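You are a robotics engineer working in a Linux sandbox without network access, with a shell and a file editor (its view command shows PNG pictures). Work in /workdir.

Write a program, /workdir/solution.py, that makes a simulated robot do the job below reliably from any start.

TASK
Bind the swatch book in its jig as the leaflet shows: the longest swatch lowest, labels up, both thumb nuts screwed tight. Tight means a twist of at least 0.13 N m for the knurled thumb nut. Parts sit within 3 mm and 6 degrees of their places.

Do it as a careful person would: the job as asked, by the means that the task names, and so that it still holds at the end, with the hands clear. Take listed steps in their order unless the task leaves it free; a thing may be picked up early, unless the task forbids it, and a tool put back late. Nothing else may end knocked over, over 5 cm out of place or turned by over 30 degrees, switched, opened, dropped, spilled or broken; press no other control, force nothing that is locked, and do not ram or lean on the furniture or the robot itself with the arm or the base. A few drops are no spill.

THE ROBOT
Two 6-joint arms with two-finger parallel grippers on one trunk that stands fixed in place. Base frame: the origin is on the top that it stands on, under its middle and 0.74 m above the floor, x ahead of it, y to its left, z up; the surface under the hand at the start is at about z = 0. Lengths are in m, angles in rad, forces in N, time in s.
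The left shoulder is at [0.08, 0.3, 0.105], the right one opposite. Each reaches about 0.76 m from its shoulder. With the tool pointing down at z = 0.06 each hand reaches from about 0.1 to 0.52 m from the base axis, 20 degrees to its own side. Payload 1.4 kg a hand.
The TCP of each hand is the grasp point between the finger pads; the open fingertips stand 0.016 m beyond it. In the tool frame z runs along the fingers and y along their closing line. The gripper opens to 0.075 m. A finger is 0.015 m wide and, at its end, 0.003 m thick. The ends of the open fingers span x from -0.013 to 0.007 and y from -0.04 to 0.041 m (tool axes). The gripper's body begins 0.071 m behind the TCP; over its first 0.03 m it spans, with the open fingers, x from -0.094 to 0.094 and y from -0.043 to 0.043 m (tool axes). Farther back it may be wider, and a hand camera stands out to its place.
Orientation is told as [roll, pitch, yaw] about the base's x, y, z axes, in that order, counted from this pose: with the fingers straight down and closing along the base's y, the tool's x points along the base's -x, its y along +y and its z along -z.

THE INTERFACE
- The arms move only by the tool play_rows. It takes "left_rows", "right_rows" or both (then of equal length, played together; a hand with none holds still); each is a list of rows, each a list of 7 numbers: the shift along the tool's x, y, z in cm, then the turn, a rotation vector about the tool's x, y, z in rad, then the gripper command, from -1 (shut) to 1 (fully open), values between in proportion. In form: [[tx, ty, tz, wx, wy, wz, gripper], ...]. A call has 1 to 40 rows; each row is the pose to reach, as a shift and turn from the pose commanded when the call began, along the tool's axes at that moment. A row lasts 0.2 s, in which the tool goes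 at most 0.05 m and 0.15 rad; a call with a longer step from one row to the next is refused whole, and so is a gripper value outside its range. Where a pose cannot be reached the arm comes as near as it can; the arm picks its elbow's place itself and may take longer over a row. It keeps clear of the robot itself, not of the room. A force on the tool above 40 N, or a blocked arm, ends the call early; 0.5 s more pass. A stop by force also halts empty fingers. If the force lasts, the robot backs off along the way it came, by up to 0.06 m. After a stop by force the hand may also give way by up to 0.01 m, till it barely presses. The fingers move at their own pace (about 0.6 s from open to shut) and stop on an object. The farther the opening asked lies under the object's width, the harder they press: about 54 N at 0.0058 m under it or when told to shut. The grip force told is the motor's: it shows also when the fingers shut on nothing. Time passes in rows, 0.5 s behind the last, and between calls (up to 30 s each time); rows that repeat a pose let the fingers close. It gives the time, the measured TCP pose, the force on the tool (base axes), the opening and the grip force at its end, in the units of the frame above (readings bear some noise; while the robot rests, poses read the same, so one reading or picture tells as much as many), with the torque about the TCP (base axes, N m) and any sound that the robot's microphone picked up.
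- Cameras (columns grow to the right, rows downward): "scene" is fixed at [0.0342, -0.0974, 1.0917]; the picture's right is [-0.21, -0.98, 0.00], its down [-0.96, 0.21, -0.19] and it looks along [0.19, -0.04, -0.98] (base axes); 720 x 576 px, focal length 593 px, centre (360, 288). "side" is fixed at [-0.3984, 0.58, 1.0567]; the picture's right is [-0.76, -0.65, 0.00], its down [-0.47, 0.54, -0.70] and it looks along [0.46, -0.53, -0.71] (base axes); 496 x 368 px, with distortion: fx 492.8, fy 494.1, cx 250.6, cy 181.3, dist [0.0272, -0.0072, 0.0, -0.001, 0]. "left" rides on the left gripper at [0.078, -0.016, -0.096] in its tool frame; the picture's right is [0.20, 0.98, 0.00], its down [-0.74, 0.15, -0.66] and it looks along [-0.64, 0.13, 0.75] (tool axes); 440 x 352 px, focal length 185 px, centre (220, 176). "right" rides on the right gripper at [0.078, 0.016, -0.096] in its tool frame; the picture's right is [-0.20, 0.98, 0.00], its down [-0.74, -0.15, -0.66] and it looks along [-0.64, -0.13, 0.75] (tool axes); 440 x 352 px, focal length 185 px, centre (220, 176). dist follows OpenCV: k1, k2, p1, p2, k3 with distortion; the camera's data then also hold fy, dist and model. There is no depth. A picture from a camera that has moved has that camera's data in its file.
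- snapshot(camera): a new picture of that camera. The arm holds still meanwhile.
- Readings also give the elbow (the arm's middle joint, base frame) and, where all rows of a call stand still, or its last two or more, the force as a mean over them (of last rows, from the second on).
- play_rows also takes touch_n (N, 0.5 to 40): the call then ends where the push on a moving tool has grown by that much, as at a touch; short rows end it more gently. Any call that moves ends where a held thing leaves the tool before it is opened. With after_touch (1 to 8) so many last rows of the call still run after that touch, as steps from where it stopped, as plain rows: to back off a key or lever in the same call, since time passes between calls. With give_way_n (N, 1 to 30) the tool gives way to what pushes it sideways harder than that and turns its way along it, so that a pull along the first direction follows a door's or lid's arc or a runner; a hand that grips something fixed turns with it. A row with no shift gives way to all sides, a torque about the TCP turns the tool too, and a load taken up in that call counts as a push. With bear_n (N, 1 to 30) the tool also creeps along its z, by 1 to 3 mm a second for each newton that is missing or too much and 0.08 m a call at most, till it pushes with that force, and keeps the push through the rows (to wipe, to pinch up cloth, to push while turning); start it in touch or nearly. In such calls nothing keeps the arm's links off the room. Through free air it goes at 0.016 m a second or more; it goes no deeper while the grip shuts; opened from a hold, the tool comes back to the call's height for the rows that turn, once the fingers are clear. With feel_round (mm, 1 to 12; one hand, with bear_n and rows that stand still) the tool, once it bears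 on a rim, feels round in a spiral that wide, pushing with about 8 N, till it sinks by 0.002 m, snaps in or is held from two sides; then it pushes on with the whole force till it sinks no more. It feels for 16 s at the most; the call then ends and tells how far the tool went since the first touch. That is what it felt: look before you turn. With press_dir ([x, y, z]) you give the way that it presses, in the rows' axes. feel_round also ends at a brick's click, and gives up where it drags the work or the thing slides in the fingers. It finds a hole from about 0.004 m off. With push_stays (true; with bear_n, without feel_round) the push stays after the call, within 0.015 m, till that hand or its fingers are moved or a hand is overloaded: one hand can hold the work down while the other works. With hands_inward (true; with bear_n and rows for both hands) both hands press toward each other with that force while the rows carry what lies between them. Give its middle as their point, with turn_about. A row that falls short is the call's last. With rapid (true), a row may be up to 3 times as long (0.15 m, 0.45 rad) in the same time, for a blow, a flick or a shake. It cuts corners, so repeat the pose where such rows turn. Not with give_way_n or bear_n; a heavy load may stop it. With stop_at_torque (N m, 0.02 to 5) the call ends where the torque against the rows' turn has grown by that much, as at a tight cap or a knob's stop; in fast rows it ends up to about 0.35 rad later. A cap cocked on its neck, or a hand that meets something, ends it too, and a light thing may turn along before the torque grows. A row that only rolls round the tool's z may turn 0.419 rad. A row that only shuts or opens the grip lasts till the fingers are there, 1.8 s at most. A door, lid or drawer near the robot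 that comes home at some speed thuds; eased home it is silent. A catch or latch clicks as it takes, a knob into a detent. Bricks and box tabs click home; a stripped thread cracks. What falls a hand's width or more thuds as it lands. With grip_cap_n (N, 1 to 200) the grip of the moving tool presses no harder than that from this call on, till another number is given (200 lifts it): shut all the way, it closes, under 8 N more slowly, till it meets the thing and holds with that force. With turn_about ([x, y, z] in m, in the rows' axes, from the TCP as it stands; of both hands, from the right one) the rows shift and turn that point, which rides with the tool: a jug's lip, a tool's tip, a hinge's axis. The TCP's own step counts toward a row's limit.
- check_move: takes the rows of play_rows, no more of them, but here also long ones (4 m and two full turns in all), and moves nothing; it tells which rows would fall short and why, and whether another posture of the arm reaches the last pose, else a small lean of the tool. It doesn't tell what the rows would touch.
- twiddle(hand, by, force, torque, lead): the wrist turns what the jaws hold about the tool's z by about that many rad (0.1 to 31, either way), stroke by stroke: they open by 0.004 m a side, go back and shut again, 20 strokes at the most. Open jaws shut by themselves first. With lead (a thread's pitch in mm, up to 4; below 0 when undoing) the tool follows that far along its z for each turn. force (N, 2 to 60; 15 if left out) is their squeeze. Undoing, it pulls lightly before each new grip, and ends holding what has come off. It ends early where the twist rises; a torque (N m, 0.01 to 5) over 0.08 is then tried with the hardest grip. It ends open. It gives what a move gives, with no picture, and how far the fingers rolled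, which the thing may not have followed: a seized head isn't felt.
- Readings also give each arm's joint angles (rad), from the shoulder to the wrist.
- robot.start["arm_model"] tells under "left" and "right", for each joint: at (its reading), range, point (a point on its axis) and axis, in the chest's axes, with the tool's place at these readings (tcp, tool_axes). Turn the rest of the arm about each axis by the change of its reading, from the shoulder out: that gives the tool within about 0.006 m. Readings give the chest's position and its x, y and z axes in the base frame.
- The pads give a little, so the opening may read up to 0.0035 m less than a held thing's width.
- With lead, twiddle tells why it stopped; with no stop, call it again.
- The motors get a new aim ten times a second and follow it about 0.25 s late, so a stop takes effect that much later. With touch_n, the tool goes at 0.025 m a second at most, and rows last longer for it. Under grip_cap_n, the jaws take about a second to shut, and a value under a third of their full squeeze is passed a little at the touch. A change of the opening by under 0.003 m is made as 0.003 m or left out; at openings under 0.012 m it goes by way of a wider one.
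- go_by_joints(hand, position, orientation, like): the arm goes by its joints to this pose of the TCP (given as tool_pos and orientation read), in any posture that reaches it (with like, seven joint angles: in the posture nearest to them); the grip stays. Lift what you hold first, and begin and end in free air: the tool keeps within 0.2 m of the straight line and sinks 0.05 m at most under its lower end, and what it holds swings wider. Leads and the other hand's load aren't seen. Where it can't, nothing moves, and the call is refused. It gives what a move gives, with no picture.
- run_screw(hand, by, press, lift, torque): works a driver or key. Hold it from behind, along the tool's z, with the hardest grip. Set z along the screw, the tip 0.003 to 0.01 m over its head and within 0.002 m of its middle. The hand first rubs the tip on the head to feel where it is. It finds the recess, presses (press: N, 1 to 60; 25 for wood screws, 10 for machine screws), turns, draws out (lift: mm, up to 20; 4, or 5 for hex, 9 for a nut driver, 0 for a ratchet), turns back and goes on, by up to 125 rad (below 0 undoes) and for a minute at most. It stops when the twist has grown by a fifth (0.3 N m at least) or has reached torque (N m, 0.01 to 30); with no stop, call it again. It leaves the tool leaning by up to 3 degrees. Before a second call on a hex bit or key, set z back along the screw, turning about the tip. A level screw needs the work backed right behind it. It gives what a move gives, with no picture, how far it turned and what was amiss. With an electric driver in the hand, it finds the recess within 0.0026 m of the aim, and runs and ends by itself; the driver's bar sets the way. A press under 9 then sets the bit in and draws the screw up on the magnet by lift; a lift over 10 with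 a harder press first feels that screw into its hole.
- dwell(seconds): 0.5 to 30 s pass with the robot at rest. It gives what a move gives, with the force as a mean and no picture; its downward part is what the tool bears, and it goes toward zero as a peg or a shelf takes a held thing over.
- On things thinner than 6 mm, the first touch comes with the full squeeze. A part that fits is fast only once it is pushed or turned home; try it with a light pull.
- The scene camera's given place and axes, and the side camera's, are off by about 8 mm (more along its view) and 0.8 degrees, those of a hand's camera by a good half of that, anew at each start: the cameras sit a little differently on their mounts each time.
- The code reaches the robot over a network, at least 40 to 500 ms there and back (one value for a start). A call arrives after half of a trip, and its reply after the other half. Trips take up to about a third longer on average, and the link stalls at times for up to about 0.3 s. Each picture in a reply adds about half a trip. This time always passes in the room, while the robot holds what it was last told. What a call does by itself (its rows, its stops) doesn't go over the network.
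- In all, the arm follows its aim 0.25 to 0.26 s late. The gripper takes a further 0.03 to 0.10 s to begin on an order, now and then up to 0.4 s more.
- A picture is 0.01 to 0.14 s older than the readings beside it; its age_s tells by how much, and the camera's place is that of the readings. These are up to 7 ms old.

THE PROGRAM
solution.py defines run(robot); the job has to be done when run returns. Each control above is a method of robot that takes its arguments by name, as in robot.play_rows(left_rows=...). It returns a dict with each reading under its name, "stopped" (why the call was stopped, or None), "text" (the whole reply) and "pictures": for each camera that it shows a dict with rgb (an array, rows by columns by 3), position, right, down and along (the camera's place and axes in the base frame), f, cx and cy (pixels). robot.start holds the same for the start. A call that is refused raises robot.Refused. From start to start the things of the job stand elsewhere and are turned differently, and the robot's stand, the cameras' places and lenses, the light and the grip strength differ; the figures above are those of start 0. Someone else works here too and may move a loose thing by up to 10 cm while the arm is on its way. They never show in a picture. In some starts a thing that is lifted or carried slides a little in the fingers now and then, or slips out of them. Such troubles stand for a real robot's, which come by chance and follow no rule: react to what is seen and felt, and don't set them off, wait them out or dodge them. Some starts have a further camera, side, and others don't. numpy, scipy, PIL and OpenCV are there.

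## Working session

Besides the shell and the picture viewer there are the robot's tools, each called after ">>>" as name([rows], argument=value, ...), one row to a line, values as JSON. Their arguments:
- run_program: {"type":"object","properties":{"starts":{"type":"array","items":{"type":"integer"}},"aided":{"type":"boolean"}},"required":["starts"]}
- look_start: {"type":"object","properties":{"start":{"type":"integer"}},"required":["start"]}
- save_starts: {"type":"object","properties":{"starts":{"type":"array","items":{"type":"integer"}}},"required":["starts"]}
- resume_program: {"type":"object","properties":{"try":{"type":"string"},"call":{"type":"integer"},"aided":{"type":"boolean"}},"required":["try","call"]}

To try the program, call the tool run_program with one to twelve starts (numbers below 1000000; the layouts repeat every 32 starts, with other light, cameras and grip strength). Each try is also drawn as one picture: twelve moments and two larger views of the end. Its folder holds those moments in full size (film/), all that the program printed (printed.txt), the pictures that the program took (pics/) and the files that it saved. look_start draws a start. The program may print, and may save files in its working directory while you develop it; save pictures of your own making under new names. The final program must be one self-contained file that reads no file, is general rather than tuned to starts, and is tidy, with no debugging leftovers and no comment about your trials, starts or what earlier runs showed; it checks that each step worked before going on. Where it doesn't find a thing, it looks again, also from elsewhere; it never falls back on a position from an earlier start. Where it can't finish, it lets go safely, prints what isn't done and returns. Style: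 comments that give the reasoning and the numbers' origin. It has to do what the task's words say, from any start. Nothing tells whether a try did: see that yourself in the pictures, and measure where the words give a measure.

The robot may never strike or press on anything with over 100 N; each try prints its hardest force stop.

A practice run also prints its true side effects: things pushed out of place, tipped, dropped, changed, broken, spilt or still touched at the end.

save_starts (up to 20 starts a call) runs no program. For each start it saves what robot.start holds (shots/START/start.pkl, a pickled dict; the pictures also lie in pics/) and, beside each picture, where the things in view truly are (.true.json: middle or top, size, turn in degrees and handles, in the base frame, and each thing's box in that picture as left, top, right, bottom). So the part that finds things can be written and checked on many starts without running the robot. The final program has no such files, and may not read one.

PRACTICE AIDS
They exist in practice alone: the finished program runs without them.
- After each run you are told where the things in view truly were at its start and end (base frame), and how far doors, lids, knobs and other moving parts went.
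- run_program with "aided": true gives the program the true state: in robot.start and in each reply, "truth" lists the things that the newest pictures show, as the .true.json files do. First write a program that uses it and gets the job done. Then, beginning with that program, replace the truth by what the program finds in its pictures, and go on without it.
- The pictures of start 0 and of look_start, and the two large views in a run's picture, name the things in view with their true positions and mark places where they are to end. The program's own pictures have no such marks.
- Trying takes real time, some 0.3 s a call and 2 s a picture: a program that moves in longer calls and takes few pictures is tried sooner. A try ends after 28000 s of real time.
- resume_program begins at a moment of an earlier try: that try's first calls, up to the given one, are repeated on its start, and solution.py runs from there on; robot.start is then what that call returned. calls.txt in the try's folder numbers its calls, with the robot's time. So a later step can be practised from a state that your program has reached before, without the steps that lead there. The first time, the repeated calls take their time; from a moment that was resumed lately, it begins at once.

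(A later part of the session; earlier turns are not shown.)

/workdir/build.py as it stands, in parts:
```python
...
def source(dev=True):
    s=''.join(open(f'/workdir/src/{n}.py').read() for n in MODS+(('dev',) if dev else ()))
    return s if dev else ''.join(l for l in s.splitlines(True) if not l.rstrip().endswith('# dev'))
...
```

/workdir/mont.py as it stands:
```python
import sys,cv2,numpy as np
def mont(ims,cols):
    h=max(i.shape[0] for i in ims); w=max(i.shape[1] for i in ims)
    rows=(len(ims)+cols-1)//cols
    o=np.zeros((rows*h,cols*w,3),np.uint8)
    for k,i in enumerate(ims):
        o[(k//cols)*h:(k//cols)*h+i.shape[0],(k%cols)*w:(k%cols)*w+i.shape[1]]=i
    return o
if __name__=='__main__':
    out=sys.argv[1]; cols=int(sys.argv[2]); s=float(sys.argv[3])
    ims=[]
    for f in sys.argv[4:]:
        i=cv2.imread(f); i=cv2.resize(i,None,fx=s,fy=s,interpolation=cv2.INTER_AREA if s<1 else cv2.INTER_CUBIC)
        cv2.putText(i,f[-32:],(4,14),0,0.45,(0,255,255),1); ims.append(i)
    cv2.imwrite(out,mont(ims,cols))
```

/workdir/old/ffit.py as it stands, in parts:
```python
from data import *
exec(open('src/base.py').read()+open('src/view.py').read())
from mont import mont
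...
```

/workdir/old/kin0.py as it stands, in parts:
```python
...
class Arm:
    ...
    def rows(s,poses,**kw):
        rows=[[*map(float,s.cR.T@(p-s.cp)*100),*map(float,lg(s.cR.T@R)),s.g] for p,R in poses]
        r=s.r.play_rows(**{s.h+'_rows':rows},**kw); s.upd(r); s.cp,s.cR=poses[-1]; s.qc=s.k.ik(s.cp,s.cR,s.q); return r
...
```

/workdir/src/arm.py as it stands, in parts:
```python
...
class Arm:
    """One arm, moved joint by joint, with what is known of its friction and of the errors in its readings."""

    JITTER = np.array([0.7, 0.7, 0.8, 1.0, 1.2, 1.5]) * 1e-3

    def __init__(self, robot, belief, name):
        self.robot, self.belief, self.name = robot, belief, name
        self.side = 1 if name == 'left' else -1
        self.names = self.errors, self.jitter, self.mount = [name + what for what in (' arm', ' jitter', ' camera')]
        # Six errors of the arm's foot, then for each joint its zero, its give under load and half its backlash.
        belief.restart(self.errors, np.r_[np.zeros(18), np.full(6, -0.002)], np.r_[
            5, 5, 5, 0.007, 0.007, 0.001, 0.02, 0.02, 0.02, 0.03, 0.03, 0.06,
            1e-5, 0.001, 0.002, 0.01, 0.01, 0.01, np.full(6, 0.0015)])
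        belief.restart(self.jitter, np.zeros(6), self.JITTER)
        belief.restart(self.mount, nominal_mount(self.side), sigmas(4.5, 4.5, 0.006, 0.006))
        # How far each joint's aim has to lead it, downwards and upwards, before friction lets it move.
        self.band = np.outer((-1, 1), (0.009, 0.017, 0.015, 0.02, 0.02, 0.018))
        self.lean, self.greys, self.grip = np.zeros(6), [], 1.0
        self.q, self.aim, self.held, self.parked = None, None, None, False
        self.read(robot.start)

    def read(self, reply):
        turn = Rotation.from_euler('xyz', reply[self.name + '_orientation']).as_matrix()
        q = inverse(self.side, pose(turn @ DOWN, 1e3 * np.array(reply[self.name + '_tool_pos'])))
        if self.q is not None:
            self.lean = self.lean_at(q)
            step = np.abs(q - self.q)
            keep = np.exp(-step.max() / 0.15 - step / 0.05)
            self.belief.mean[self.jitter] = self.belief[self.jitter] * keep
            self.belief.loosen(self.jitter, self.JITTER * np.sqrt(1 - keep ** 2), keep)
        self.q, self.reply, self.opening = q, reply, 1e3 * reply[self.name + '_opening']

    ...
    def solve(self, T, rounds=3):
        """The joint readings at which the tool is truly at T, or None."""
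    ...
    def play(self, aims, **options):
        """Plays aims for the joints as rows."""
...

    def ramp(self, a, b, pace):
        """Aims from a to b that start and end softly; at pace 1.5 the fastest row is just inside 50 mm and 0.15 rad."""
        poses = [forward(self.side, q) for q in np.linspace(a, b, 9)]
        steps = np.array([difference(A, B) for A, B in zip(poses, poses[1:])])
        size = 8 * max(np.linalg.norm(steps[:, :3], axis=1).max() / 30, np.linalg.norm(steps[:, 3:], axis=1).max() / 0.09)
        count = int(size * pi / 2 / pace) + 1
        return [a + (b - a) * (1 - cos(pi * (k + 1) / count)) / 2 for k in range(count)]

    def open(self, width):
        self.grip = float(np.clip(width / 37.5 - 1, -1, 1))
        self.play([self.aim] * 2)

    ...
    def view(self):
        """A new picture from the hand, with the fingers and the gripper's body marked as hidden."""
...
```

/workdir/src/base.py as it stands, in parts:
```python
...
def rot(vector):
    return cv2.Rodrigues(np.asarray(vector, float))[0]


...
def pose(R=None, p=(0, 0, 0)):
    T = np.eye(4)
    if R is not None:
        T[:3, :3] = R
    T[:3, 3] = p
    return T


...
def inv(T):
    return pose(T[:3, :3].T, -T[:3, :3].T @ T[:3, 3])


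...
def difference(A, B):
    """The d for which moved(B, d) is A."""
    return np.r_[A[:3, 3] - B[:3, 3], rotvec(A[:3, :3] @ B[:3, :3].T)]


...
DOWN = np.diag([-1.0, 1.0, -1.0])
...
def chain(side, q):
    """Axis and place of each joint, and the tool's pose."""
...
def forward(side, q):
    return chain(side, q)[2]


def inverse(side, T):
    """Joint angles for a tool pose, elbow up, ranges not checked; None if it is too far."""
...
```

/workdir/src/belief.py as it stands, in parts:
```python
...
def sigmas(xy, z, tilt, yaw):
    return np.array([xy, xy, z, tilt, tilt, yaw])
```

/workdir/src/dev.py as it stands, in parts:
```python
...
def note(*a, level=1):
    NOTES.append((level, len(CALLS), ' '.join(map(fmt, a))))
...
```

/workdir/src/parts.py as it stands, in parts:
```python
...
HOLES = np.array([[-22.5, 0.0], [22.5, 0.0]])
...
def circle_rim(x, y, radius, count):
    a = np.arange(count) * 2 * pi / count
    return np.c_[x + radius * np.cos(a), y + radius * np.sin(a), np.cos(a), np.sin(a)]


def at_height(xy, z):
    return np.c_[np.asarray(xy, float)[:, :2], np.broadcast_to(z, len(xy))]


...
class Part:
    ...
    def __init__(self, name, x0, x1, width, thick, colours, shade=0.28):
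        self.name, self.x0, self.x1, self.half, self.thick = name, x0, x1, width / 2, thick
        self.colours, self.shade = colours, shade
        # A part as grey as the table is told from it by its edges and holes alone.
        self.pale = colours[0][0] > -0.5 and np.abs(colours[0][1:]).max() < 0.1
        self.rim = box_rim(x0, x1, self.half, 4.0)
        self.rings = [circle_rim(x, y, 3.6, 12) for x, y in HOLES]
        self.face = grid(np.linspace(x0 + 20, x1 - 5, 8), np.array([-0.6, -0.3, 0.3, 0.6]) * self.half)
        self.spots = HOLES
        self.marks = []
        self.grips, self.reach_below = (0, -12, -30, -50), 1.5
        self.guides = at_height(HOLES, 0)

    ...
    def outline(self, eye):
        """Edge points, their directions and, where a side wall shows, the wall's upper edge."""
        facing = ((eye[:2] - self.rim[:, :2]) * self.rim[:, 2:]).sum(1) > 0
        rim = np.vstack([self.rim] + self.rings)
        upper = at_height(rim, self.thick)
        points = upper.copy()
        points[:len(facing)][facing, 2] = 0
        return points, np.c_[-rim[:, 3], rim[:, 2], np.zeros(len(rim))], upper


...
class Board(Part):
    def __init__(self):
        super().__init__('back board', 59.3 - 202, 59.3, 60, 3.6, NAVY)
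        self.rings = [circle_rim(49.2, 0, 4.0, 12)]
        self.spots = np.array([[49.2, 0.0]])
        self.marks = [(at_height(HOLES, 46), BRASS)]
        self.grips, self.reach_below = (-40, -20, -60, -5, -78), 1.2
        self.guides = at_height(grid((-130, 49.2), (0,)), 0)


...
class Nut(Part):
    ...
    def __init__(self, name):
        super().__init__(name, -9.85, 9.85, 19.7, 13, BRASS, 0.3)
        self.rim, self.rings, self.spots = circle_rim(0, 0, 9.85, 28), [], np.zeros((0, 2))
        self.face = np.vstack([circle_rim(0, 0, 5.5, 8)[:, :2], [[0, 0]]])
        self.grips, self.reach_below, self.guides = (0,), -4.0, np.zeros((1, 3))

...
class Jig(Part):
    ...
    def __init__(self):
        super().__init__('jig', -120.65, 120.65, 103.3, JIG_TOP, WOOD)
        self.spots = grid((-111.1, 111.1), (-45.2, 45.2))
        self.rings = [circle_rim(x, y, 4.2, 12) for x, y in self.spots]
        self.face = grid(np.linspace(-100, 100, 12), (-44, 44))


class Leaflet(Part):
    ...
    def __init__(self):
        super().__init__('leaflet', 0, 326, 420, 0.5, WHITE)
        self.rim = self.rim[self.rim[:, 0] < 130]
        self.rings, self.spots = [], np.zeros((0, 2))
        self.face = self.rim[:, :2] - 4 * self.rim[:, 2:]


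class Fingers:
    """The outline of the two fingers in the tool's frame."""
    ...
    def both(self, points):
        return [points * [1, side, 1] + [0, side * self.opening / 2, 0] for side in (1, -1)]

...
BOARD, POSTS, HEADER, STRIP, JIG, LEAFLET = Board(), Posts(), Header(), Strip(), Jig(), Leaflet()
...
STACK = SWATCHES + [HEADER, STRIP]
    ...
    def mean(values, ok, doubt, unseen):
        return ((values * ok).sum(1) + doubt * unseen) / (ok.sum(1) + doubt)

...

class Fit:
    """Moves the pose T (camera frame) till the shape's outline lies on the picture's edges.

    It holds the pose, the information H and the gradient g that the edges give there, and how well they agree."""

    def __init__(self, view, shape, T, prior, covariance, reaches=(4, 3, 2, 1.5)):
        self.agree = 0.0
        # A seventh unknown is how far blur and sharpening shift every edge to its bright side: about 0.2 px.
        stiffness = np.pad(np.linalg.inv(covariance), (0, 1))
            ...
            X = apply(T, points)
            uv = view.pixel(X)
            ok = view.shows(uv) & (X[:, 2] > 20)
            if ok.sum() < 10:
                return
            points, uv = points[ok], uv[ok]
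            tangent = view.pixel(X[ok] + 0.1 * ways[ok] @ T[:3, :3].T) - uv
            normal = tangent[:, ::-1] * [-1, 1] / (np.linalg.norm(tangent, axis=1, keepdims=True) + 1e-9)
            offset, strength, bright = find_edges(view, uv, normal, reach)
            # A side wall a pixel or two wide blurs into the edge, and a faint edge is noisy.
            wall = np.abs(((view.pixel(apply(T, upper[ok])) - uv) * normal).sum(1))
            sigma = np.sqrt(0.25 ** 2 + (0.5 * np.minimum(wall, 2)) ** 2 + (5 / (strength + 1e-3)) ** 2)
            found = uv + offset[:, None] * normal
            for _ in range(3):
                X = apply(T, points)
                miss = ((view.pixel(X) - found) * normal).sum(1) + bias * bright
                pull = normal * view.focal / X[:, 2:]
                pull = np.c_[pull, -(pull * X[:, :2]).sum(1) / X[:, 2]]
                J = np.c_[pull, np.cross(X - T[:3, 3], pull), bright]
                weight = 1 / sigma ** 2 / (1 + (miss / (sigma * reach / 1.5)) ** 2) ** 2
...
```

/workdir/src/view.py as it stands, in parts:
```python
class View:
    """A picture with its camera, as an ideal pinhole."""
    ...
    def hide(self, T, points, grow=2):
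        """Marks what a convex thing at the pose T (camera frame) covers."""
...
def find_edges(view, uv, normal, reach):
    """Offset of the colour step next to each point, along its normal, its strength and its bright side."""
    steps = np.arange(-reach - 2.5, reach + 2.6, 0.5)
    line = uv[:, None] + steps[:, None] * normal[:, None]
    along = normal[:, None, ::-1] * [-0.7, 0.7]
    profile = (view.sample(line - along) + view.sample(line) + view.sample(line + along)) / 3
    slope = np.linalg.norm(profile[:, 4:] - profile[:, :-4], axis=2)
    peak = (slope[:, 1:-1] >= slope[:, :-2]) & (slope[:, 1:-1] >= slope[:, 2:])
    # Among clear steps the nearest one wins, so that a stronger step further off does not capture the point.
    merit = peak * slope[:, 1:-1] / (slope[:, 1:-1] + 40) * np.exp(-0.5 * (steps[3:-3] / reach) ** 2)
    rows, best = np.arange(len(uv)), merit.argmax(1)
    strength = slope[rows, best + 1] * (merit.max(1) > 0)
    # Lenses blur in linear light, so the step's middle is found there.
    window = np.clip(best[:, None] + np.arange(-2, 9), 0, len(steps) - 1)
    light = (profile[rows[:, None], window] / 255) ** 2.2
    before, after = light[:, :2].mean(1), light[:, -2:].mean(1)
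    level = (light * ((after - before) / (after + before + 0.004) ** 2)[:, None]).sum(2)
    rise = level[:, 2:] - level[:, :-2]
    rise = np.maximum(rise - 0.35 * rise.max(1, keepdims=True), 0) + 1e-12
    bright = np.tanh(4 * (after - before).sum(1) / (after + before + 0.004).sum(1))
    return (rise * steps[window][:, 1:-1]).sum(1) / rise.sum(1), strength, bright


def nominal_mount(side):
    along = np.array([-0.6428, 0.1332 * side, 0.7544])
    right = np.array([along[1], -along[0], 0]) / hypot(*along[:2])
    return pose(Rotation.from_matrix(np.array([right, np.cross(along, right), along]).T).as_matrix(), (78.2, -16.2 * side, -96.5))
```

View /workdir/v/a.png

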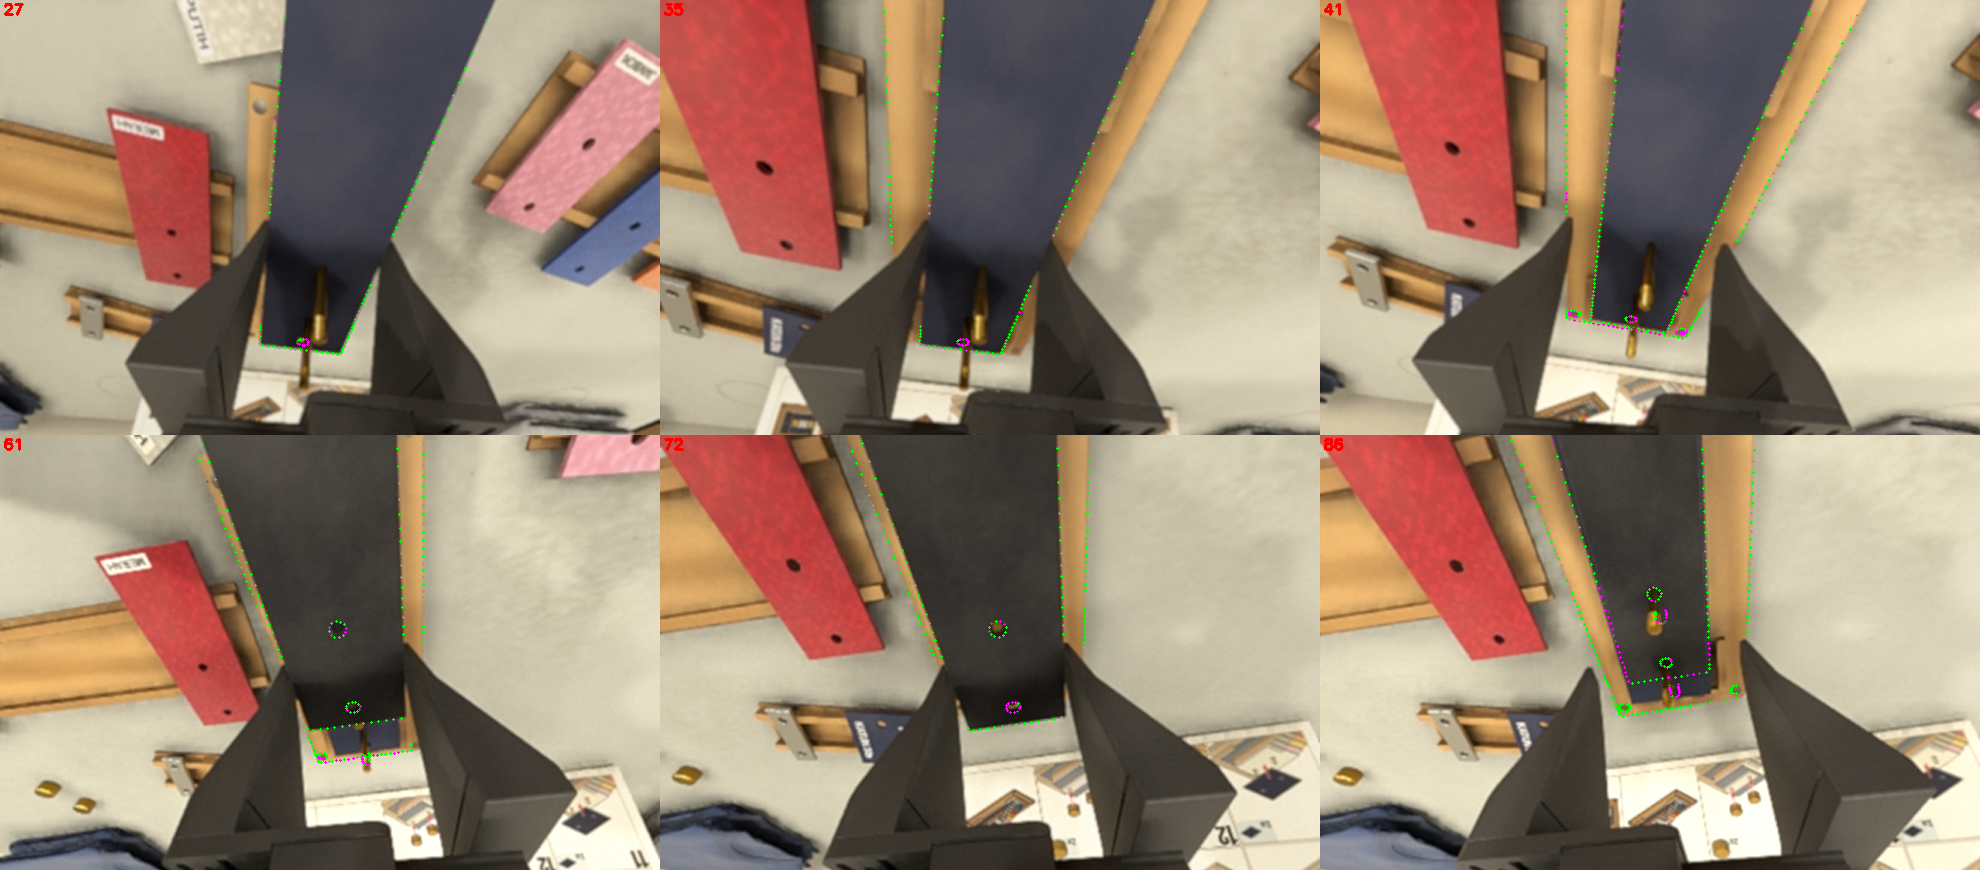

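```bash
cd /workdir && ls old; grep -l "feel_round\|bear_n\|twiddle\|give_way" old/* runs/*/solution.py; for r in 003 004 005 006 007 008 011; do echo == $r; head -c 600 runs/${r}_*/printed.txt; echo; done; grep -v '^2' runs/012_start36/notes.txt | sed -n 90,125p; cat runs/013_start33/notes.txt | grep joint
```

```text
ba.pkl
ba.py
back.pkl
ffit.pkl
ffit.py
hand0.py
kfit.py
kin0.py
kin1.py
t_back.py
t_back2.py
t_hand.py
t_scene.py
runs/012_start33/solution.py
runs/012_start36/solution.py
runs/012_start59/solution.py
runs/013_start33/solution.py
runs/013_start36/solution.py
runs/013_start59/solution.py
== 003
['Refused', 'start']
[{'name': 'back board', 'centre': [0.405, 0.19, 0.025], 'size': [0.06, 0.202, 0.05], 'yaw': -1.0, 'tilt': 0, 'foot_top_z': [0.0, 0.05]}, {'name': 'black swatch card', 'centre': [0.18, -0.411, 0.014], 'size': [0.054, 0.172, 0.004], 'yaw': -99.0, 'tilt': 0, 'foot_top_z': [0.012, 0.016]}, {'name': 'blue swatch card', 'centre': [0.22, 0.095, 0.014], 'size': [0.054, 0.16, 0.004], 'yaw': -110.0, 'tilt': 0, 'foot_top_z': [0.012, 0.016]}, {'name': 'green swatch card', 'centre': [0.278, 0.255, 0.014], 'size': [0.054, 0.148, 0.004], 'yaw': -110.0, 'tilt': 0, 'foot_top_z': [0.012, 0.
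== 004
['Refused', 'start']
go 1.1 None [] L [0.3557, 0.2184, 0.0968] [-0.01, 0.049, -0.035] [7.2, -2.8, 2.2] R [0.4003, -0.2914, 0.122] [0.023, 0.003, -0.009] [-0.4, 0.2, -0.4]
snap dict_keys(['stopped', 'text', 'taken', 'truth', 'pictures']) taken
rows 3.4 None [] L [0.3573, 0.217, 0.0867] [-0.01, 0.033, -0.012] [7.3, -2.3, 1.8] R [0.4003, -0.2914, 0.122] [0.023, 0.003, -0.009] [-0.2, 0.7, 0.3]
rows 4.8 None [] L [0.3574, 0.217, 0.0866] [-0.01, 0.032, -0.012] [7.3, -1.3, 0.7] R [0.4003, -0.2914, 0.122] [0.023, 0.003, -0.009] [0.4, -0.7, -0.1]
{'stopped': None, 'text': 'left hand would fall short: r
== 005
fk check [ 0.001   0.0028 -0.0032  0.0022 -0.0006  0.0004]
left go 1.4 c [0. 0. 0. 0. 0. 0.] q [  7.487   34.9695 -17.8982  23.1248 -18.3425 -48.9704]
left 1 2.7 c [ 4.      4.      4.0001 11.9999 12.     12.    ] q [  6.9867  30.3044 -10.7698  19.9698  -4.928   -2.4169]
left 2 4.0 c [ 8.      8.      8.0001 24.     24.     24.    ] q [ 8.4416 29.874  -9.004  20.9816  3.6329 13.0887]
left 3 5.2 c [12. 12. 12. 36. 36. 36.] q [11.8794 28.481   3.5308 22.158  17.7515 25.5733]
left 4 6.5 c [16. 16. 16. 48. 48. 48.] q [11.8185 29.6222  1.38   31.8507 29.5668 35.6988]
left 5 7.8 c [20. 20. 20. 60. 6
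== 006
l go c [0. 0. 0. 0. 0. 0.] e [  6.7  35.5 -17.8  23.5 -16.8 -44.8]
l hold c [ 0. -0.  0. -0. -0.  0.] e [  7.1  30.2 -15.3  18.6 -16.2  -9.3]
l w c [ 0. -0.  0.  2.  2.  2.] e [  7.   29.6 -14.5  16.4 -18.2 -11.3]
l w c [ 0. -0.  0.  4.  4.  4.] e [  6.3  30.3 -13.9  15.3 -20.4 -14.1]
l w c [ 0. -0.  0.  6.  6.  6.] e [  6.5  28.6 -13.   13.5 -19.7 -14.8]
l w c [ 0. -0.  0.  8.  8.  8.] e [  6.5  28.9 -13.2  11.6 -19.7 -10.8]
l w c [ 0. -0.  0. 10. 10. 10.] e [  6.1  27.3 -12.4   9.4 -21.2 -11.3]
l w c [ 0. -0.  0. 12. 12. 12.] e [  5.6  26.7 -11.5   7.5 -15.2 -11.7]
l w c [ 0. -0.  0. 14. 14.
== 007
refused [0.1, 0.65, 0.16] [0, 0, 1.2] it found no way there; nothing moved
refused [0.1, -0.65, 0.16] [0, 0, -1.2] it found no way there; nothing moved
Traceback (most recent call last):
  File "solution.py", line 51, in run
    goto(L,[0.1,0.65,0.16],[0,0,1.2]); goto(Rr,[0.1,-0.65,0.16],[0,0,-1.2]); snap(L,'scene',['scene','side'])
                                                
== 008

== 011
0.413647675226283
0.3153060546168196
0.4097254366604317
0.606120618099121
0.5473524544036236
50 [ 298.2 -104.3   45.9] [5.3, 3.7, 0.4] [  3. -25.  13. -26.   5.  13.]
40 [ 299.  -103.2   39. ] [3.5, 1.4, 1.2] [  2. -15.  14. -25.   6.  10.]
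34 [ 299.7 -102.5   35.8] [5.3, 2.0, 1.6] [  2.  -7.  16. -26.   5.  10.]
30 [ 299.8 -102.5   32.8] [4.4, 0.7, 3.2] [  2.  -1.  14. -24.   6.  10.]
27 [ 300.3 -102.2   30.7] [1.8, 0.9, 1.9] [  2.   1.  14. -23.   5.  10.]
24 [ 301.3 -101.6   29.2] [2.3, 0.1, 2.3] [  2.   6.  15. -22.   6.  10.]
21 [ 301.2 -101.4   28.7] [3.3, 2.0, 6.3] [  2.  11.  19. -29. 
1 97   trim [0.01 0.12 -0.02 0.07] h 7.3
1 99   find black swatch score 0.75 0.74 agree 0.87 0.87 off [0.04 -0.01 -0.05 -0.14 -0.08 0.01]
1 99   enter 0 0 short 13.0 slid 0.03 F [-4.5 -2.7 6.0]
1 102   find black swatch score 0.74 0.71 agree 0.89 0.89 off [0.12 -0.01 -0.10 -0.03 -0.18 0.03]
1 102   find jig score 0.59 0.56 agree 1.00 1.00 off [-0.20 0.56 -0.28 0.02 -0.39 0.27]
1 102   jig True 2.7
1 102   trim [0.48 -1.80 0.48 -1.78] h 6.8
1 103   trim [0.81 0.52 0.81 0.60] h 7.0
1 104   trim [0.74 -1.27 0.74 -1.28] h 7.0
1 105   trim [0.21 0.29 0.21 0.28] h 7.3
1 106   find black swatch score 0.75 0.73 agree 0.85 0.85 off [0.01 0.01 -0.01 -0.08 -0.07 0.02]
1 106   find jig score 0.62 0.46 agree 1.00 1.00 off [-0.07 0.72 0.48 0.06 0.35 -0.12]
1 106   jig True 3.4
1 106   trim [0.30 -0.24 0.30 -0.22] h 6.9
1 108   find black swatch score 0.77 0.75 agree 0.85 0.85 off [0.06 0.00 -0.04 -0.03 -0.01 0.02]
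1 108   enter 1.20 0 short 11.9 slid 0.03 F [-5.7 -2.7 5.2]
1 111   find black swatch score 0.75 0.72 agree 0.88 0.88 off [0.04 -0.02 -0.05 0.14 -0.11 0.01]
1 111   find jig score 0.60 0.57 agree 1.00 1.00 off [0.07 -0.28 0.45 -0.01 0.07 -0.25]
1 111   jig True 2.5
1 111   trim [2.6 -2.4 2.6 -2.6] h 6.6
1 112   trim [2.2 -2.0 2.2 -2.2] h 6.6
1 113   trim [1.43 -1.35 1.43 -1.47] h 6.7
1 114   trim [1.23 -1.09 1.23 -1.28] h 6.8
1 115   trim [1.16 -1.31 1.16 -1.34] h 6.9
1 116   trim [1.01 -0.87 1.00 -0.94] h 7.0
1 117   trim [0.91 -0.73 0.90 -0.84] h 7.1
1 118   trim [0.81 -0.57 0.80 -0.68] h 7.4
1 120   find black swatch score 0.75 0.74 agree 0.85 0.86 off [-0.16 -0.01 0.06 0.16 -0.19 0.06]
1 120   find jig score 0.59 0.47 agree 1.00 1.00 off [-0.03 0.36 0.20 0.02 0.29 -0.11]
1 120   jig True 1.00
1 120   trim [0.78 -0.72 0.77 -0.77] h 7.2
1 121   trim [0.52 -0.42 0.50 -0.49] h 7.2
1 122   trim [0.41 -0.28 0.39 -0.38] h 7.3
1 123   trim [0.36 -0.24 0.35 -0.34] h 7.4
1 124   trim [0.44 -0.02 0.42 -0.12] h 7.6
1 125   trim [0.04 -1.18 0.03 -1.42] h 6.7
1 9 joint 3 step lag [24.6 20.9 18.2 16.5 15.8]
1 14 joint 3 cos3 lag [19.6 20.9 11.2 17.5 22.8]
1 19 joint 3 slow lag [20.6 23.9 22.2 14.5 15.8]
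1 29 joint 3 pulse 20..56 1 [-3 0 0 1 2 2 0 3 11 9]
1 39 joint 3 pulse 20..56 -1 [0 -2 -2 -3 -4 -12 -12 -7 -9 -10]
1 45 joint 4 step lag [24.5 24.8 24.1 23.4 26.7]
1 50 joint 4 cos3 lag [23.5 25.8 26.1 25.4 22.7]
1 55 joint 4 slow lag [21.5 24.8 20.1 25.4 22.7]
1 65 joint 4 pulse 20..56 1 [-2 0 0 0 2 0 3 4 5 7]
1 75 joint 4 pulse 20..56 -1 [2 0 0 0 0 -2 -4 -5 -7 -9]
1 81 joint 5 step lag [22.1 20.4 19.7 21.0 19.3]
1 86 joint 5 cos3 lag [21.1 18.4 21.7 19.0 22.3]
1 91 joint 5 slow lag [22.1 20.4 17.7 19.0 19.3]
1 101 joint 5 pulse 20..56 1 [2 0 0 2 3 6 8 9 10 14]
1 111 joint 5 pulse 20..56 -1 [0 0 -1 -4 -3 -6 -8 -9 -10 -14]
1 117 joint 0 step lag [3.1 5.4 5.7 7.0 2.3]
1 122 joint 0 cos3 lag [6.1 7.4 5.7 8.0 2.3]
1 127 joint 0 slow lag [3.1 9.4 5.7 5.0 6.3]
1 133 joint 1 step lag [13.8 17.1 23.4 21.7 23.0]
1 138 joint 1 cos3 lag [25.8 26.1 23.4 26.7 21.0]
1 143 joint 1 slow lag [25.8 22.1 28.4 26.7 26.0]
1 149 joint 2 step lag [12.3 16.6 10.9 9.2 10.5]
1 154 joint 2 cos3 lag [15.3 8.6 7.9 16.2 12.5]
1 159 joint 2 slow lag [12.3 2.6 9.9 9.2 12.5]
```

```bash
cd /workdir && cat t_j.py data.py; head -12 runs/012_start36/calls.txt | cut -c1-200; python - <<'E'
import pickle,numpy as np
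exec(open('src/base.py').read())
for s in range(0,32,3):
    st=pickle.load(open(f'shots/{s}/start.pkl','rb'))
    out=[]
    for n,side in (('left',1),('right',-1)):
        r=st[n+'_joint angles']; j=np.array([-side*r[0],r[1],r[3]-pi/2,r[4],side*(r[5]-pi/2),-side*r[6]])
        T=pose(Rotation.from_euler('xyz',st[n+'_orientation']).as_matrix()@DOWN,1e3*np.array(st[n+'_tool_pos']))
        out+=list(difference(T,forward(side,j))*[1,1,1,1e3,1e3,1e3])
    print(s,np.round(out,1))
L=pickle.load(open('runs/012_start36/log.pkl','rb'))
print(L['calls'][25][2]['text']); print(L['calls'][25][2].keys()); print(L['calls'][15][2]['pictures'])
E
```

```text
import pickle,build,sys
exec(build.source())
np.set_printoptions(precision=1,suppress=True,linewidth=200)
L=pickle.load(open('runs/012_start33/log.pkl','rb')); n='right'; q0=None
for i,(name,kw,r) in enumerate(L['calls'],1):
    if 62<=i<=76 and name=='play_rows':
        j=np.array(r[n+'_joint angles']); j=np.array([j[0],j[1],j[3]-pi/2,j[4],pi/2-j[5],j[6]])
        T=pose(Rotation.from_euler('xyz',r[n+'_orientation']).as_matrix()@DOWN,1e3*np.array(r[n+'_tool_pos'])); q=inverse(-1,T)
        if q0 is None: q0=j
        print(i,r['t'],'j',(j-q0)*1e3,'qp',(q-q0)*1e3,'T-f(j)',difference(T,forward(-1,j))*[1,1,1,1e3,1e3,1e3])
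D=[]
for s in (33,36,59):
  for name,kw,r in pickle.load(open(f'runs/012_start{s}/log.pkl','rb'))['calls']:
    if name=='play_rows':
        n='right' if 'right_rows' in kw else 'left'
        j=np.array(r[n+'_joint angles']); j=np.array([j[0],j[1],j[3]-pi/2,j[4],pi/2-j[5],j[6]])
        T=pose(Rotation.from_euler('xyz',r[n+'_orientation']).as_matrix()@DOWN,1e3*np.array(r[n+'_tool_pos']))
        if abs(j[0])<1.5: D.append(difference(T,forward(1 if n=='left' else -1,j))*[1,1,1,1e3,1e3,1e3])
print(np.round(np.mean(D,0),2).tolist(),np.round(np.std(D,0),2).tolist())
import pickle,glob,numpy as np
def logs():
    return {int(d.split('start')[1]):pickle.load(open(d+'/log.pkl','rb')) for d in sorted(glob.glob('runs/009_*')+glob.glob('runs/010_*'))}
1 0.9 s go_by_joints
2 2.0 s go_by_joints
3 4.5 s play_rows
4 11.4 s play_rows
5 14.1 s play_rows
6 14.5 s snapshot
7 17.2 s play_rows
8 24.1 s play_rows
9 26.9 s play_rows
10 27.2 s snapshot
11 27.9 s snapshot
12 42.6 s play_rows
0 [ 0.1 -0.6  0.2 -0.2 -0.7 -1.  -0.6  0.2 -0.3  0.2  1.1  2. ]
3 [-0.   0.1  0.2  0.8  0.3  2.   0.5 -0.   0.4 -1.7 -2.7 -1. ]
6 [-0.2 -0.6  0.2 -0.1 -1.8 -1.   0.2 -0.1 -0.2  0.4  0.2 -0. ]
9 [-0.3  0.2 -0.   1.   1.2  0.   0.3 -0.1  0.4  0.4 -2.7 -2. ]
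12 [-0.   0.  -0.2 -0.2  1.2  0.   0.1 -0.3 -0.3  0.3  0.3 -0. ]
15 [-0.1 -0.4  0.4 -0.2 -0.7  0.   0.1 -0.2 -0.   0.4  1.2 -1. ]
18 [ 0.3 -0.  -0.  -0.2  0.3  0.  -0.1 -0.1  0.5  0.4  0.3 -0. ]
21 [-0.4 -0.4  0.1 -0.2  2.2  0.   0.1 -0.3 -0.   0.5 -0.8 -0. ]
24 [ 0.1 -0.3 -0.2 -0.1 -0.7  0.   0.   0.2 -0.   0.2 -0.4 -0. ]
27 [ 0.1  0.1  0.5  0.7  0.2 -0.   0.   0.2  0.4  0.3 -0.7 -0. ]
30 [ 0.  -0.  -0.1 -0.1  1.3 -1.   0.2 -0.3  0.6  0.4 -2.8 -1. ]
t: 75.6
left_tool_pos: [0.3318, 0.097, 0.0909]
left_orientation: [-0.051, 0.002, 0.784]
left_ft_force: [0.1, -0.1, -0.9]
left_wrist_torque: [0.02, 0.0, 0.03]
left_opening: 0.0
left_grasp_force: 24.2
left_joint angles: [0.51, 0.255, 0.0, 1.676, 1.166, 1.557, 1.293]
left_elbow: [0.135, 0.2579, 0.361]
right_tool_pos: [-0.2114, -0.5738, 0.1623]
right_orientation: [-0.002, -0.22, -2.347]
right_ft_force: [0.2, 0.4, 0.3]
right_wrist_torque: [0.03, 0.01, -0.02]
right_opening: 0.075
right_grasp_force: 0.1
right_joint angles: [-2.351, 0.436, 0.0, 1.126, 1.36, 1.573, -0.003]
right_elbow: [-0.0328, -0.3939, 0.344]
chest position: [-0.0, -0.0001, 0.105]
chest axes: [[1.0, 0.0, 0.0], [0.0, 1.0, 0.0], [0.0, 0.0, 1.0]]
dict_keys(['stopped', 'text', 't', 'left_tool_pos', 'left_orientation', 'left_ft_force', 'left_wrist_torque', 'left_opening', 'left_grasp_force', 'left_joint angles', 'left_elbow', 'right_tool_pos', 'right_orientation', 'right_ft_force', 'right_wrist_torque', 'right_opening', 'right_grasp_force', 'right_joint angles', 'right_elbow', 'chest position', 'chest axes', 'truth', 'pictures'])
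{'left': {'position': array([0.3712, 0.1703, 0.205 ]), 'right': array([-0.9945, -0.1043, -0.0052]), 'down': array([-0.0837,  0.7666,  0.6367]), 'along': array([-0.0625,  0.6336, -0.7712]), 'f': 185.1, 'cx': 220.0, 'cy': 176.0, 'age_s': 0.093}}
```

```bash
cd /workdir && python - <<'E'
import re
def sub(path, old, new, count=1):
    s=open(path).read()
    assert s.count(old)>=1, (path, old[:60])
    open(path,'w').write(s.replace(old,new,count))
sub('src/arm.py', """        turn = Rotation.from_euler('xyz', reply[self.name + '_orientation']).as_matrix()
        q = inverse(self.side, pose(turn @ DOWN, 1e3 * np.array(reply[self.name + '_tool_pos'])))
""", """        # The joints read to 0.5 mrad, the tool's pose to 0.1 mm and 0.9 mrad: least squares takes the best of both.
        r, side = reply[self.name + '_joint angles'], self.side
        q = np.array([-side * r[0], r[1], r[3] - pi / 2, r[4], side * (r[5] - pi / 2), -side * r[6]])
        turn = Rotation.from_euler('xyz', reply[self.name + '_orientation']).as_matrix()
        axes, places, T = chain(side, q)
        scale = 1 / sigmas(0.1, 0.1, 0.0009, 0.0009)
        J = np.c_[np.cross(axes, T[:3, 3] - places), axes] * scale
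        off = difference(pose(turn @ DOWN, 1e3 * np.array(reply[self.name + '_tool_pos'])), T) * scale
        q = q + np.linalg.solve(J @ J.T + np.eye(6) / 0.0005 ** 2, J @ off)
""")
sub('src/arm.py', "JITTER = np.array([0.7, 0.7, 0.8, 1.0, 1.2, 1.5]) * 1e-3", "JITTER = np.array([0.5, 0.5, 0.6, 0.7, 0.8, 1.2]) * 1e-3")
sub('src/arm.py', """        self.lean, self.greys, self.grip = np.zeros(6), [], 1.0
""", """        self.kick = np.full((2, 6), 0.03)
        self.lean, self.greys, self.grip = np.zeros(6), [], 1.0
""")
sub('src/arm.py', """    def ramp(self, a, b, pace):
""", """    def nudge(self, step):
        \"\"\"Turns joints by a few mrad. Under a steady aim they stick and then jump by 7 to 10 mrad, but a kick of one
        row from the middle of the friction band moves them by 0.45 of what it has beyond a threshold.\"\"\"
        before, way, end = self.q, np.sign(step), ((step > 0).astype(int), np.arange(6))
        rest = before + self.band.mean(0)
        self.play([rest, rest + way * (self.kick[end] + np.abs(step) / 0.45), rest])
        short = np.abs(step) - (self.q - before) * way
        note('   nudge', step[3:] * 1e3, 'came', (self.q - before) * 1e3, 'kick', self.kick[end][3:] * 1e3, level=2)  # dev
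        self.kick[end] = np.clip(self.kick[end] + np.abs(way) * np.clip(1.4 * short, -0.008, 0.008), 0.01, 0.06)

    def ramp(self, a, b, pace):
""")
sub('src/view.py', """    return (rise * steps[window][:, 1:-1]).sum(1) / rise.sum(1), strength, bright
""", """    # Another edge within 3 px drags this one along: it shows as change in the profile beside the step.
    beside = profile[rows[:, None], np.clip(best[:, None] + 3 + np.array([-7, -4, 4, 7]), 0, len(steps) - 1)]
    clutter = np.linalg.norm(beside[:, 1::2] - beside[:, ::2], axis=2).sum(1) / (strength + 10)
    return (rise * steps[window][:, 1:-1]).sum(1) / rise.sum(1), strength, bright, clutter
""")
sub('src/view.py', "steps = np.arange(-reach - 2.5, reach + 2.6, 0.5)", "steps = np.arange(-reach - 3.5, reach + 3.6, 0.5)")
sub('src/view.py', "np.exp(-0.5 * (steps[3:-3] / reach) ** 2)", "np.exp(-0.5 * (steps[3:-3] / reach) ** 2) * (np.abs(steps[3:-3]) < reach + 1.1)")
sub('src/parts.py', "offset, strength, bright = find_edges(view, uv, normal, reach)", "offset, strength, bright, clutter = find_edges(view, uv, normal, reach)")
sub('src/parts.py', "(5 / (strength + 1e-3)) ** 2)", "(5 / (strength + 1e-3)) ** 2 + CLUTTER * np.maximum(clutter - 0.15, 0) ** 2)")
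sub('src/parts.py', "class Fit:", "CLUTTER = 2.0\n\n\nclass Fit:")
E
cat > t_held.py <<'E'
"""held-part fits offline: the same grasp seen over different backgrounds"""
import pickle,build,sys,glob,os
exec(build.source())
np.set_printoptions(precision=2,suppress=True,linewidth=200)
def pics(d):
    L=pickle.load(open(d+'/log.pkl','rb'))
    fs=sorted((f for f in glob.glob(d+'/pics/*.png') if not os.path.basename(f).startswith('000')),key=lambda f:int(os.path.basename(f).split('_')[0]))
    idx=[i+1 for i,c in enumerate(L['calls']) if c[0]=='snapshot']
    out={}
    for i,f in zip(idx,fs):
        (n,p),=L['calls'][i-1][2]['pictures'].items(); out[i]=(n,dict(p,rgb=cv2.imread(f)[...,::-1]))
    return L,out
if __name__=='__main__':
  parts={p.name:p for p in STACK+[BOARD]}
  for CLUTTER in (0,1,2,5):
    tot=[]
    for s in (33,36,59):
        L,P=pics(f'runs/012_start{s}'); V=dict(L['views'])
        picks=[(n,t) for l,n,t in L['notes'] if t.startswith('PICK')]+[(10**6,'')]
        for (a,t),(b,_) in zip(picks,picks[1:]):
            part=next((p for n,p in parts.items() if n in t),None)
            sh=[n for l,n,t in L['notes'] if t.startswith('  shut') and a<n<b]; en=[n for l,n,t in L['notes'] if ('enter' in t or 'board short' in t) and a<n<=b]
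            if not sh or not en or part is None: continue
            Ts=[]
            for c in [c for c in P if sh[0]<c<en[0]-1]:
                n,p=P[c]; v=View(p,[]); side=1 if n=='left' else -1
                tr=[t for t in V[c] if t[0]==type(part).__name__]
                if not tr: continue
                tr=max(tr,key=lambda t:t[2].mean())
                K=np.array([[v.focal[0],0,v.centre[0]],[0,v.focal[1],v.centre[1]],[0,0,1]])
                ok,rv,tv=cv2.solvePnP(tr[5].astype(float),tr[1].astype(float),K,None,flags=cv2.SOLVEPNP_SQPNP); T=pose(rot(rv.ravel()),tv.ravel())
                M=inv(nominal_mount(side))
                sh_=np.zeros(v.hidden.shape,np.uint8)
                for hull in Fingers(2*part.half).both(Fingers.HULL): v.hide(M,hull,5)
                f=Fit(v,part,T,T,np.diag(sigmas(3,3,.05,.05)**2),(2,1.5,1.5)); Ts.append(f.T)
            if len(Ts)>=3:
                D=np.array([(inv(Ts[0])@T)[:3,3] for T in Ts]); tot.append(D-D.mean(0))
                if CLUTTER in(0,2) and 'v' in sys.argv: print(s,part.name,(D-D.mean(0))[:,[0,2]].T)
    D=np.vstack(tot); print('clutter',CLUTTER,len(D),'std',D.std(0),'max',np.abs(D).max(0))
E
python t_held.py v
```

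```text
33 back board [[ 0.14 -0.69  0.55]
 [-0.15  0.23 -0.08]]
33 black swatch [[ 0.01  0.11 -0.12]
 [ 0.12 -0.24  0.12]]
33 blue swatch [[-0.8   0.67  0.15 -0.01]
 [ 1.04 -0.59 -0.13 -0.32]]
36 back board [[-0.62 -0.57  0.47  0.73]
 [ 0.05  0.24 -0.07 -0.22]]
36 black swatch [[-0.02  0.    0.01]
 [ 0.05 -0.01 -0.04]]
59 back board [[ 0.28 -0.52  0.24]
 [-0.13  0.22 -0.09]]
clutter 0 20 std [0.44 0.1  0.31] max [0.8  0.29 1.04]
clutter 1 20 std [0.42 0.1  0.32] max [0.8  0.29 1.09]
33 back board [[ 0.47 -0.66  0.19]
 [-0.27  0.21  0.06]]
33 black swatch [[-0.13  0.01  0.12]
 [ 0.21 -0.12 -0.1 ]]
33 blue swatch [[-0.8   0.73  0.13 -0.06]
 [ 1.06 -0.71 -0.13 -0.22]]
36 back board [[-0.56 -0.47  0.37  0.65]
 [-0.    0.18 -0.02 -0.16]]
36 black swatch [[-0.03  0.02  0.01]
 [ 0.08 -0.03 -0.04]]
59 back board [[ 0.08 -0.52  0.44]
 [-0.03  0.19 -0.16]]
clutter 2 20 std [0.42 0.09 0.32] max [0.8  0.28 1.06]
clutter 5 20 std [0.41 0.1  0.32] max [0.76 0.28 1.06]
```

```bash
cd /workdir && python vw.py 012_start33 106 108 116 z4 "c(160,320,90,250)" n3
```

```text
(no output)
```

View /workdir/v/a.png

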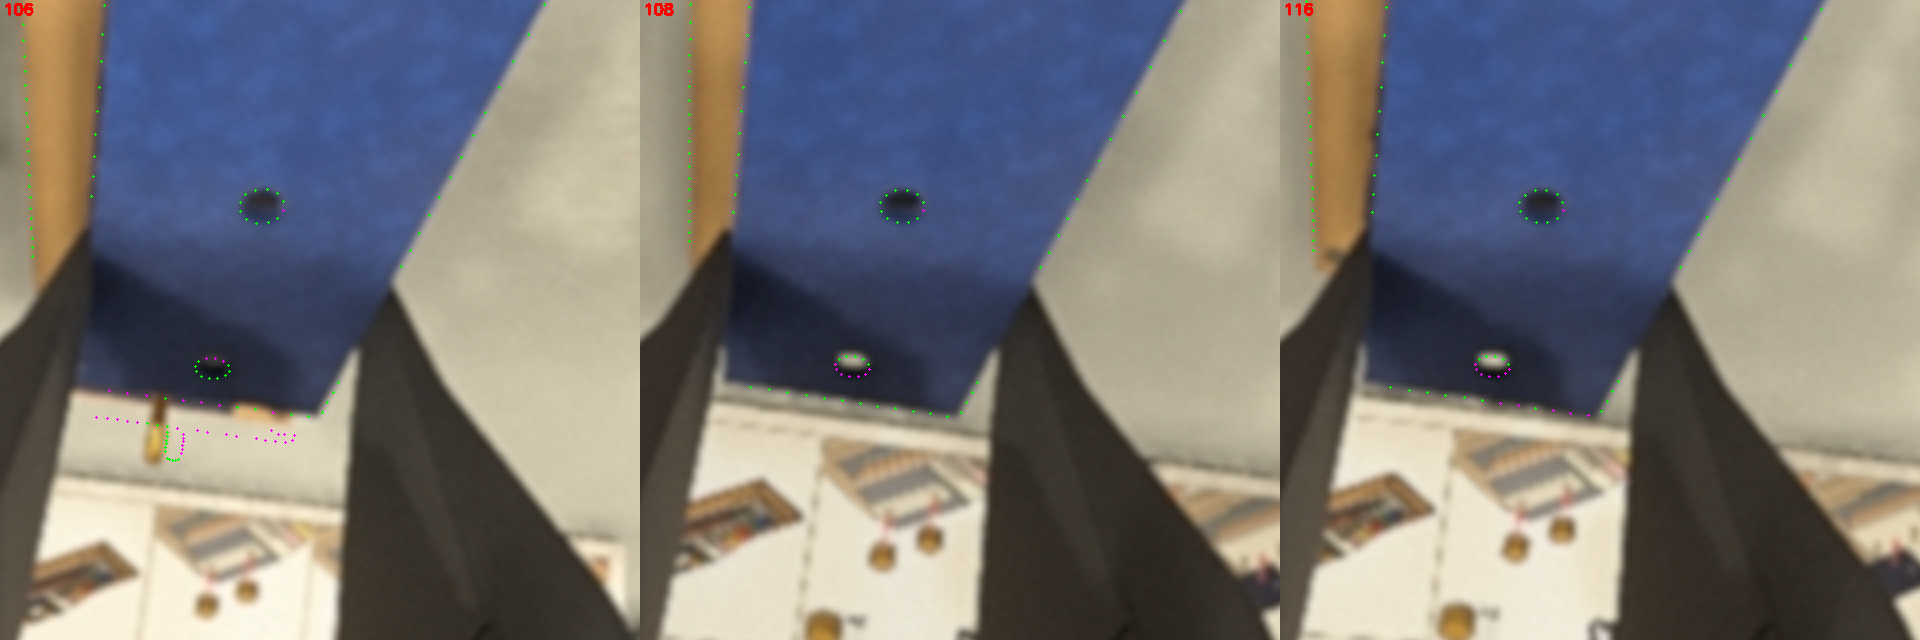

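```bash
cd /workdir && python - <<'E'
import json,glob,collections
c=collections.Counter()
for f in glob.glob('shots/*/pics/*scene*.true.json')+glob.glob('shots/*/*scene*.true.json'):
    d=json.load(open(f)); d=d if isinstance(d,list) else d.get('things',d)
    for t in d:
        if any(k in t['name'] for k in('card','strip','nut','board','rest')): c[(t['name'].split()[-1] if 'white' not in t['name'] else 'white',t.get('tilt'),tuple(t.get('foot_top_z',())), tuple(t['size']) if 'swatch' not in t['name'] else 0)]+=1
for k,v in sorted(c.items(),key=str): print(k,v)
E
cat > sub.py <<'E'
def sub(path, old, new, count=1):
    s=open(path).read()
    assert s.count(old)>=1, (path, old[:60])
    open(path,'w').write(s.replace(old,new,count))
E
python - <<'E'
from sub import sub
sub('src/parts.py', """        self.rings = [circle_rim(x, y, 3.6, 12) for x, y in HOLES]
""", """        self.bores, self.rings = [circle_rim(x, y, 3.6, 16) for x, y in HOLES], []
""")
sub('src/parts.py', """        facing = ((eye[:2] - self.rim[:, :2]) * self.rim[:, 2:]).sum(1) > 0
        rim = np.vstack([self.rim] + self.rings)
        upper = at_height(rim, self.thick)
        points = upper.copy()
        points[:len(facing)][facing, 2] = 0
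""", """        def facing(rim):
            sight = eye[:2] - rim[:, :2]
            return (sight * rim[:, 2:]).sum(1) / np.hypot(*sight.T)

        # Seen at a slant a hole is a lens between its near upper and its far lower rim; the lens's corners are left out.
        walled = np.vstack([self.rim] + [(bore * [1, 1, -1, -1])[np.abs(facing(bore)) > 0.5] for bore in self.bores])
        rim = np.vstack([walled] + self.rings)
        upper = at_height(rim, self.thick)
        points = upper.copy()
        points[:len(walled)][facing(walled) > 0, 2] = 0
""")
sub('src/parts.py', "self.rings = [circle_rim(49.2, 0, 4.0, 12)]", "self.bores = [circle_rim(49.2, 0, 4.0, 16)]")
sub('src/parts.py', "self.rim, self.rings, self.spots = circle_rim(0, 0, 9.85, 28), [], np.zeros((0, 2))", "self.rim, self.bores, self.spots = circle_rim(0, 0, 9.85, 28), [], np.zeros((0, 2))")
sub('src/parts.py', "self.rings = [circle_rim(x, y, 4.2, 12) for x, y in self.spots]", "self.bores, self.rings = [], [circle_rim(x, y, 4.2, 12) for x, y in self.spots]")
sub('src/parts.py', "self.rings, self.spots = [], np.zeros((0, 2))", "self.bores, self.spots = [], np.zeros((0, 2))")
sub('t_held.py', "f=Fit(v,part,T,T,np.diag(sigmas(3,3,.05,.05)**2),(2,1.5,1.5))", "T=Ts[0] if Ts else T; own=np.kron(np.eye(2),T[:3,:3]); f=Fit(v,part,T,T,own@np.diag(np.array([3,3,3,.001 if Ts else .05,.05,.05])**2)@own.T,(2,1.5,1.5))")
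E
python t_held.py v
```

```text
('board', 0, (0.0, 0.05), (0.06, 0.202, 0.05)) 32
('card', 0, (0.012, 0.015), (0.056, 0.071, 0.003)) 32
('card', 0, (0.012, 0.016), 0) 224
('nut', 0, (0.0, 0.013), (0.02, 0.019, 0.013)) 63
('rest', 0, (0.0, 0.012), (0.14, 0.056, 0.012)) 18
('rest', 0, (0.0, 0.012), (0.33, 0.08, 0.012)) 33
('strip', 0, (0.012, 0.016), (0.018, 0.068, 0.004)) 32
('white', 0, (0.0, 0.004), 0) 18
('white', 0, (0.01, 0.014), 0) 6
('white', 0, (0.012, 0.016), 0) 1
('white', 0, (0.015, 0.019), 0) 3
('white', 11, (0.0, 0.024), 0) 1
('white', 12, (0.0, 0.017), 0) 1
('white', 14, (0.0, 0.024), 0) 1
('white', 8, (0.0, 0.017), 0) 1
33 back board [[ 0.13 -0.73  0.6 ]
 [-0.12  0.26 -0.14]]
33 black swatch [[-0.12 -0.    0.12]
 [ 0.17 -0.17 -0.01]]
33 blue swatch [[-0.21  0.25 -0.07  0.04]
 [ 0.31 -0.38  0.33 -0.27]]
36 back board [[-0.42 -0.38  0.12  0.67]
 [-0.05  0.16  0.12 -0.22]]
36 black swatch [[ 0.02 -0.11  0.09]
 [ 0.01  0.1  -0.11]]
59 back board [[ 0.72 -0.02 -0.7 ]
 [-0.2   0.12  0.08]]
clutter 0 20 std [0.38 0.11 0.19] max [0.73 0.28 0.38]
clutter 1 20 std [0.35 0.15 0.26] max [0.72 0.47 0.82]
33 back board [[ 0.28 -0.72  0.43]
 [-0.18  0.26 -0.08]]
33 black swatch [[-0.13 -0.05  0.18]
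 [ 0.21 -0.13 -0.08]]
33 blue swatch [[ 0.04  0.6  -0.08 -0.56]
 [-0.4  -1.25  0.48  1.17]]
36 back board [[-0.43 -0.38  0.27  0.55]
 [-0.05  0.14  0.02 -0.11]]
36 black swatch [[ 0.01 -0.07  0.06]
 [ 0.05  0.05 -0.09]]
59 back board [[ 0.58  0.04 -0.62]
 [-0.14  0.06  0.08]]
clutter 2 20 std [0.38 0.23 0.42] max [0.72 0.69 1.25]
clutter 5 20 std [0.37 0.25 0.45] max [0.74 0.74 1.36]
```

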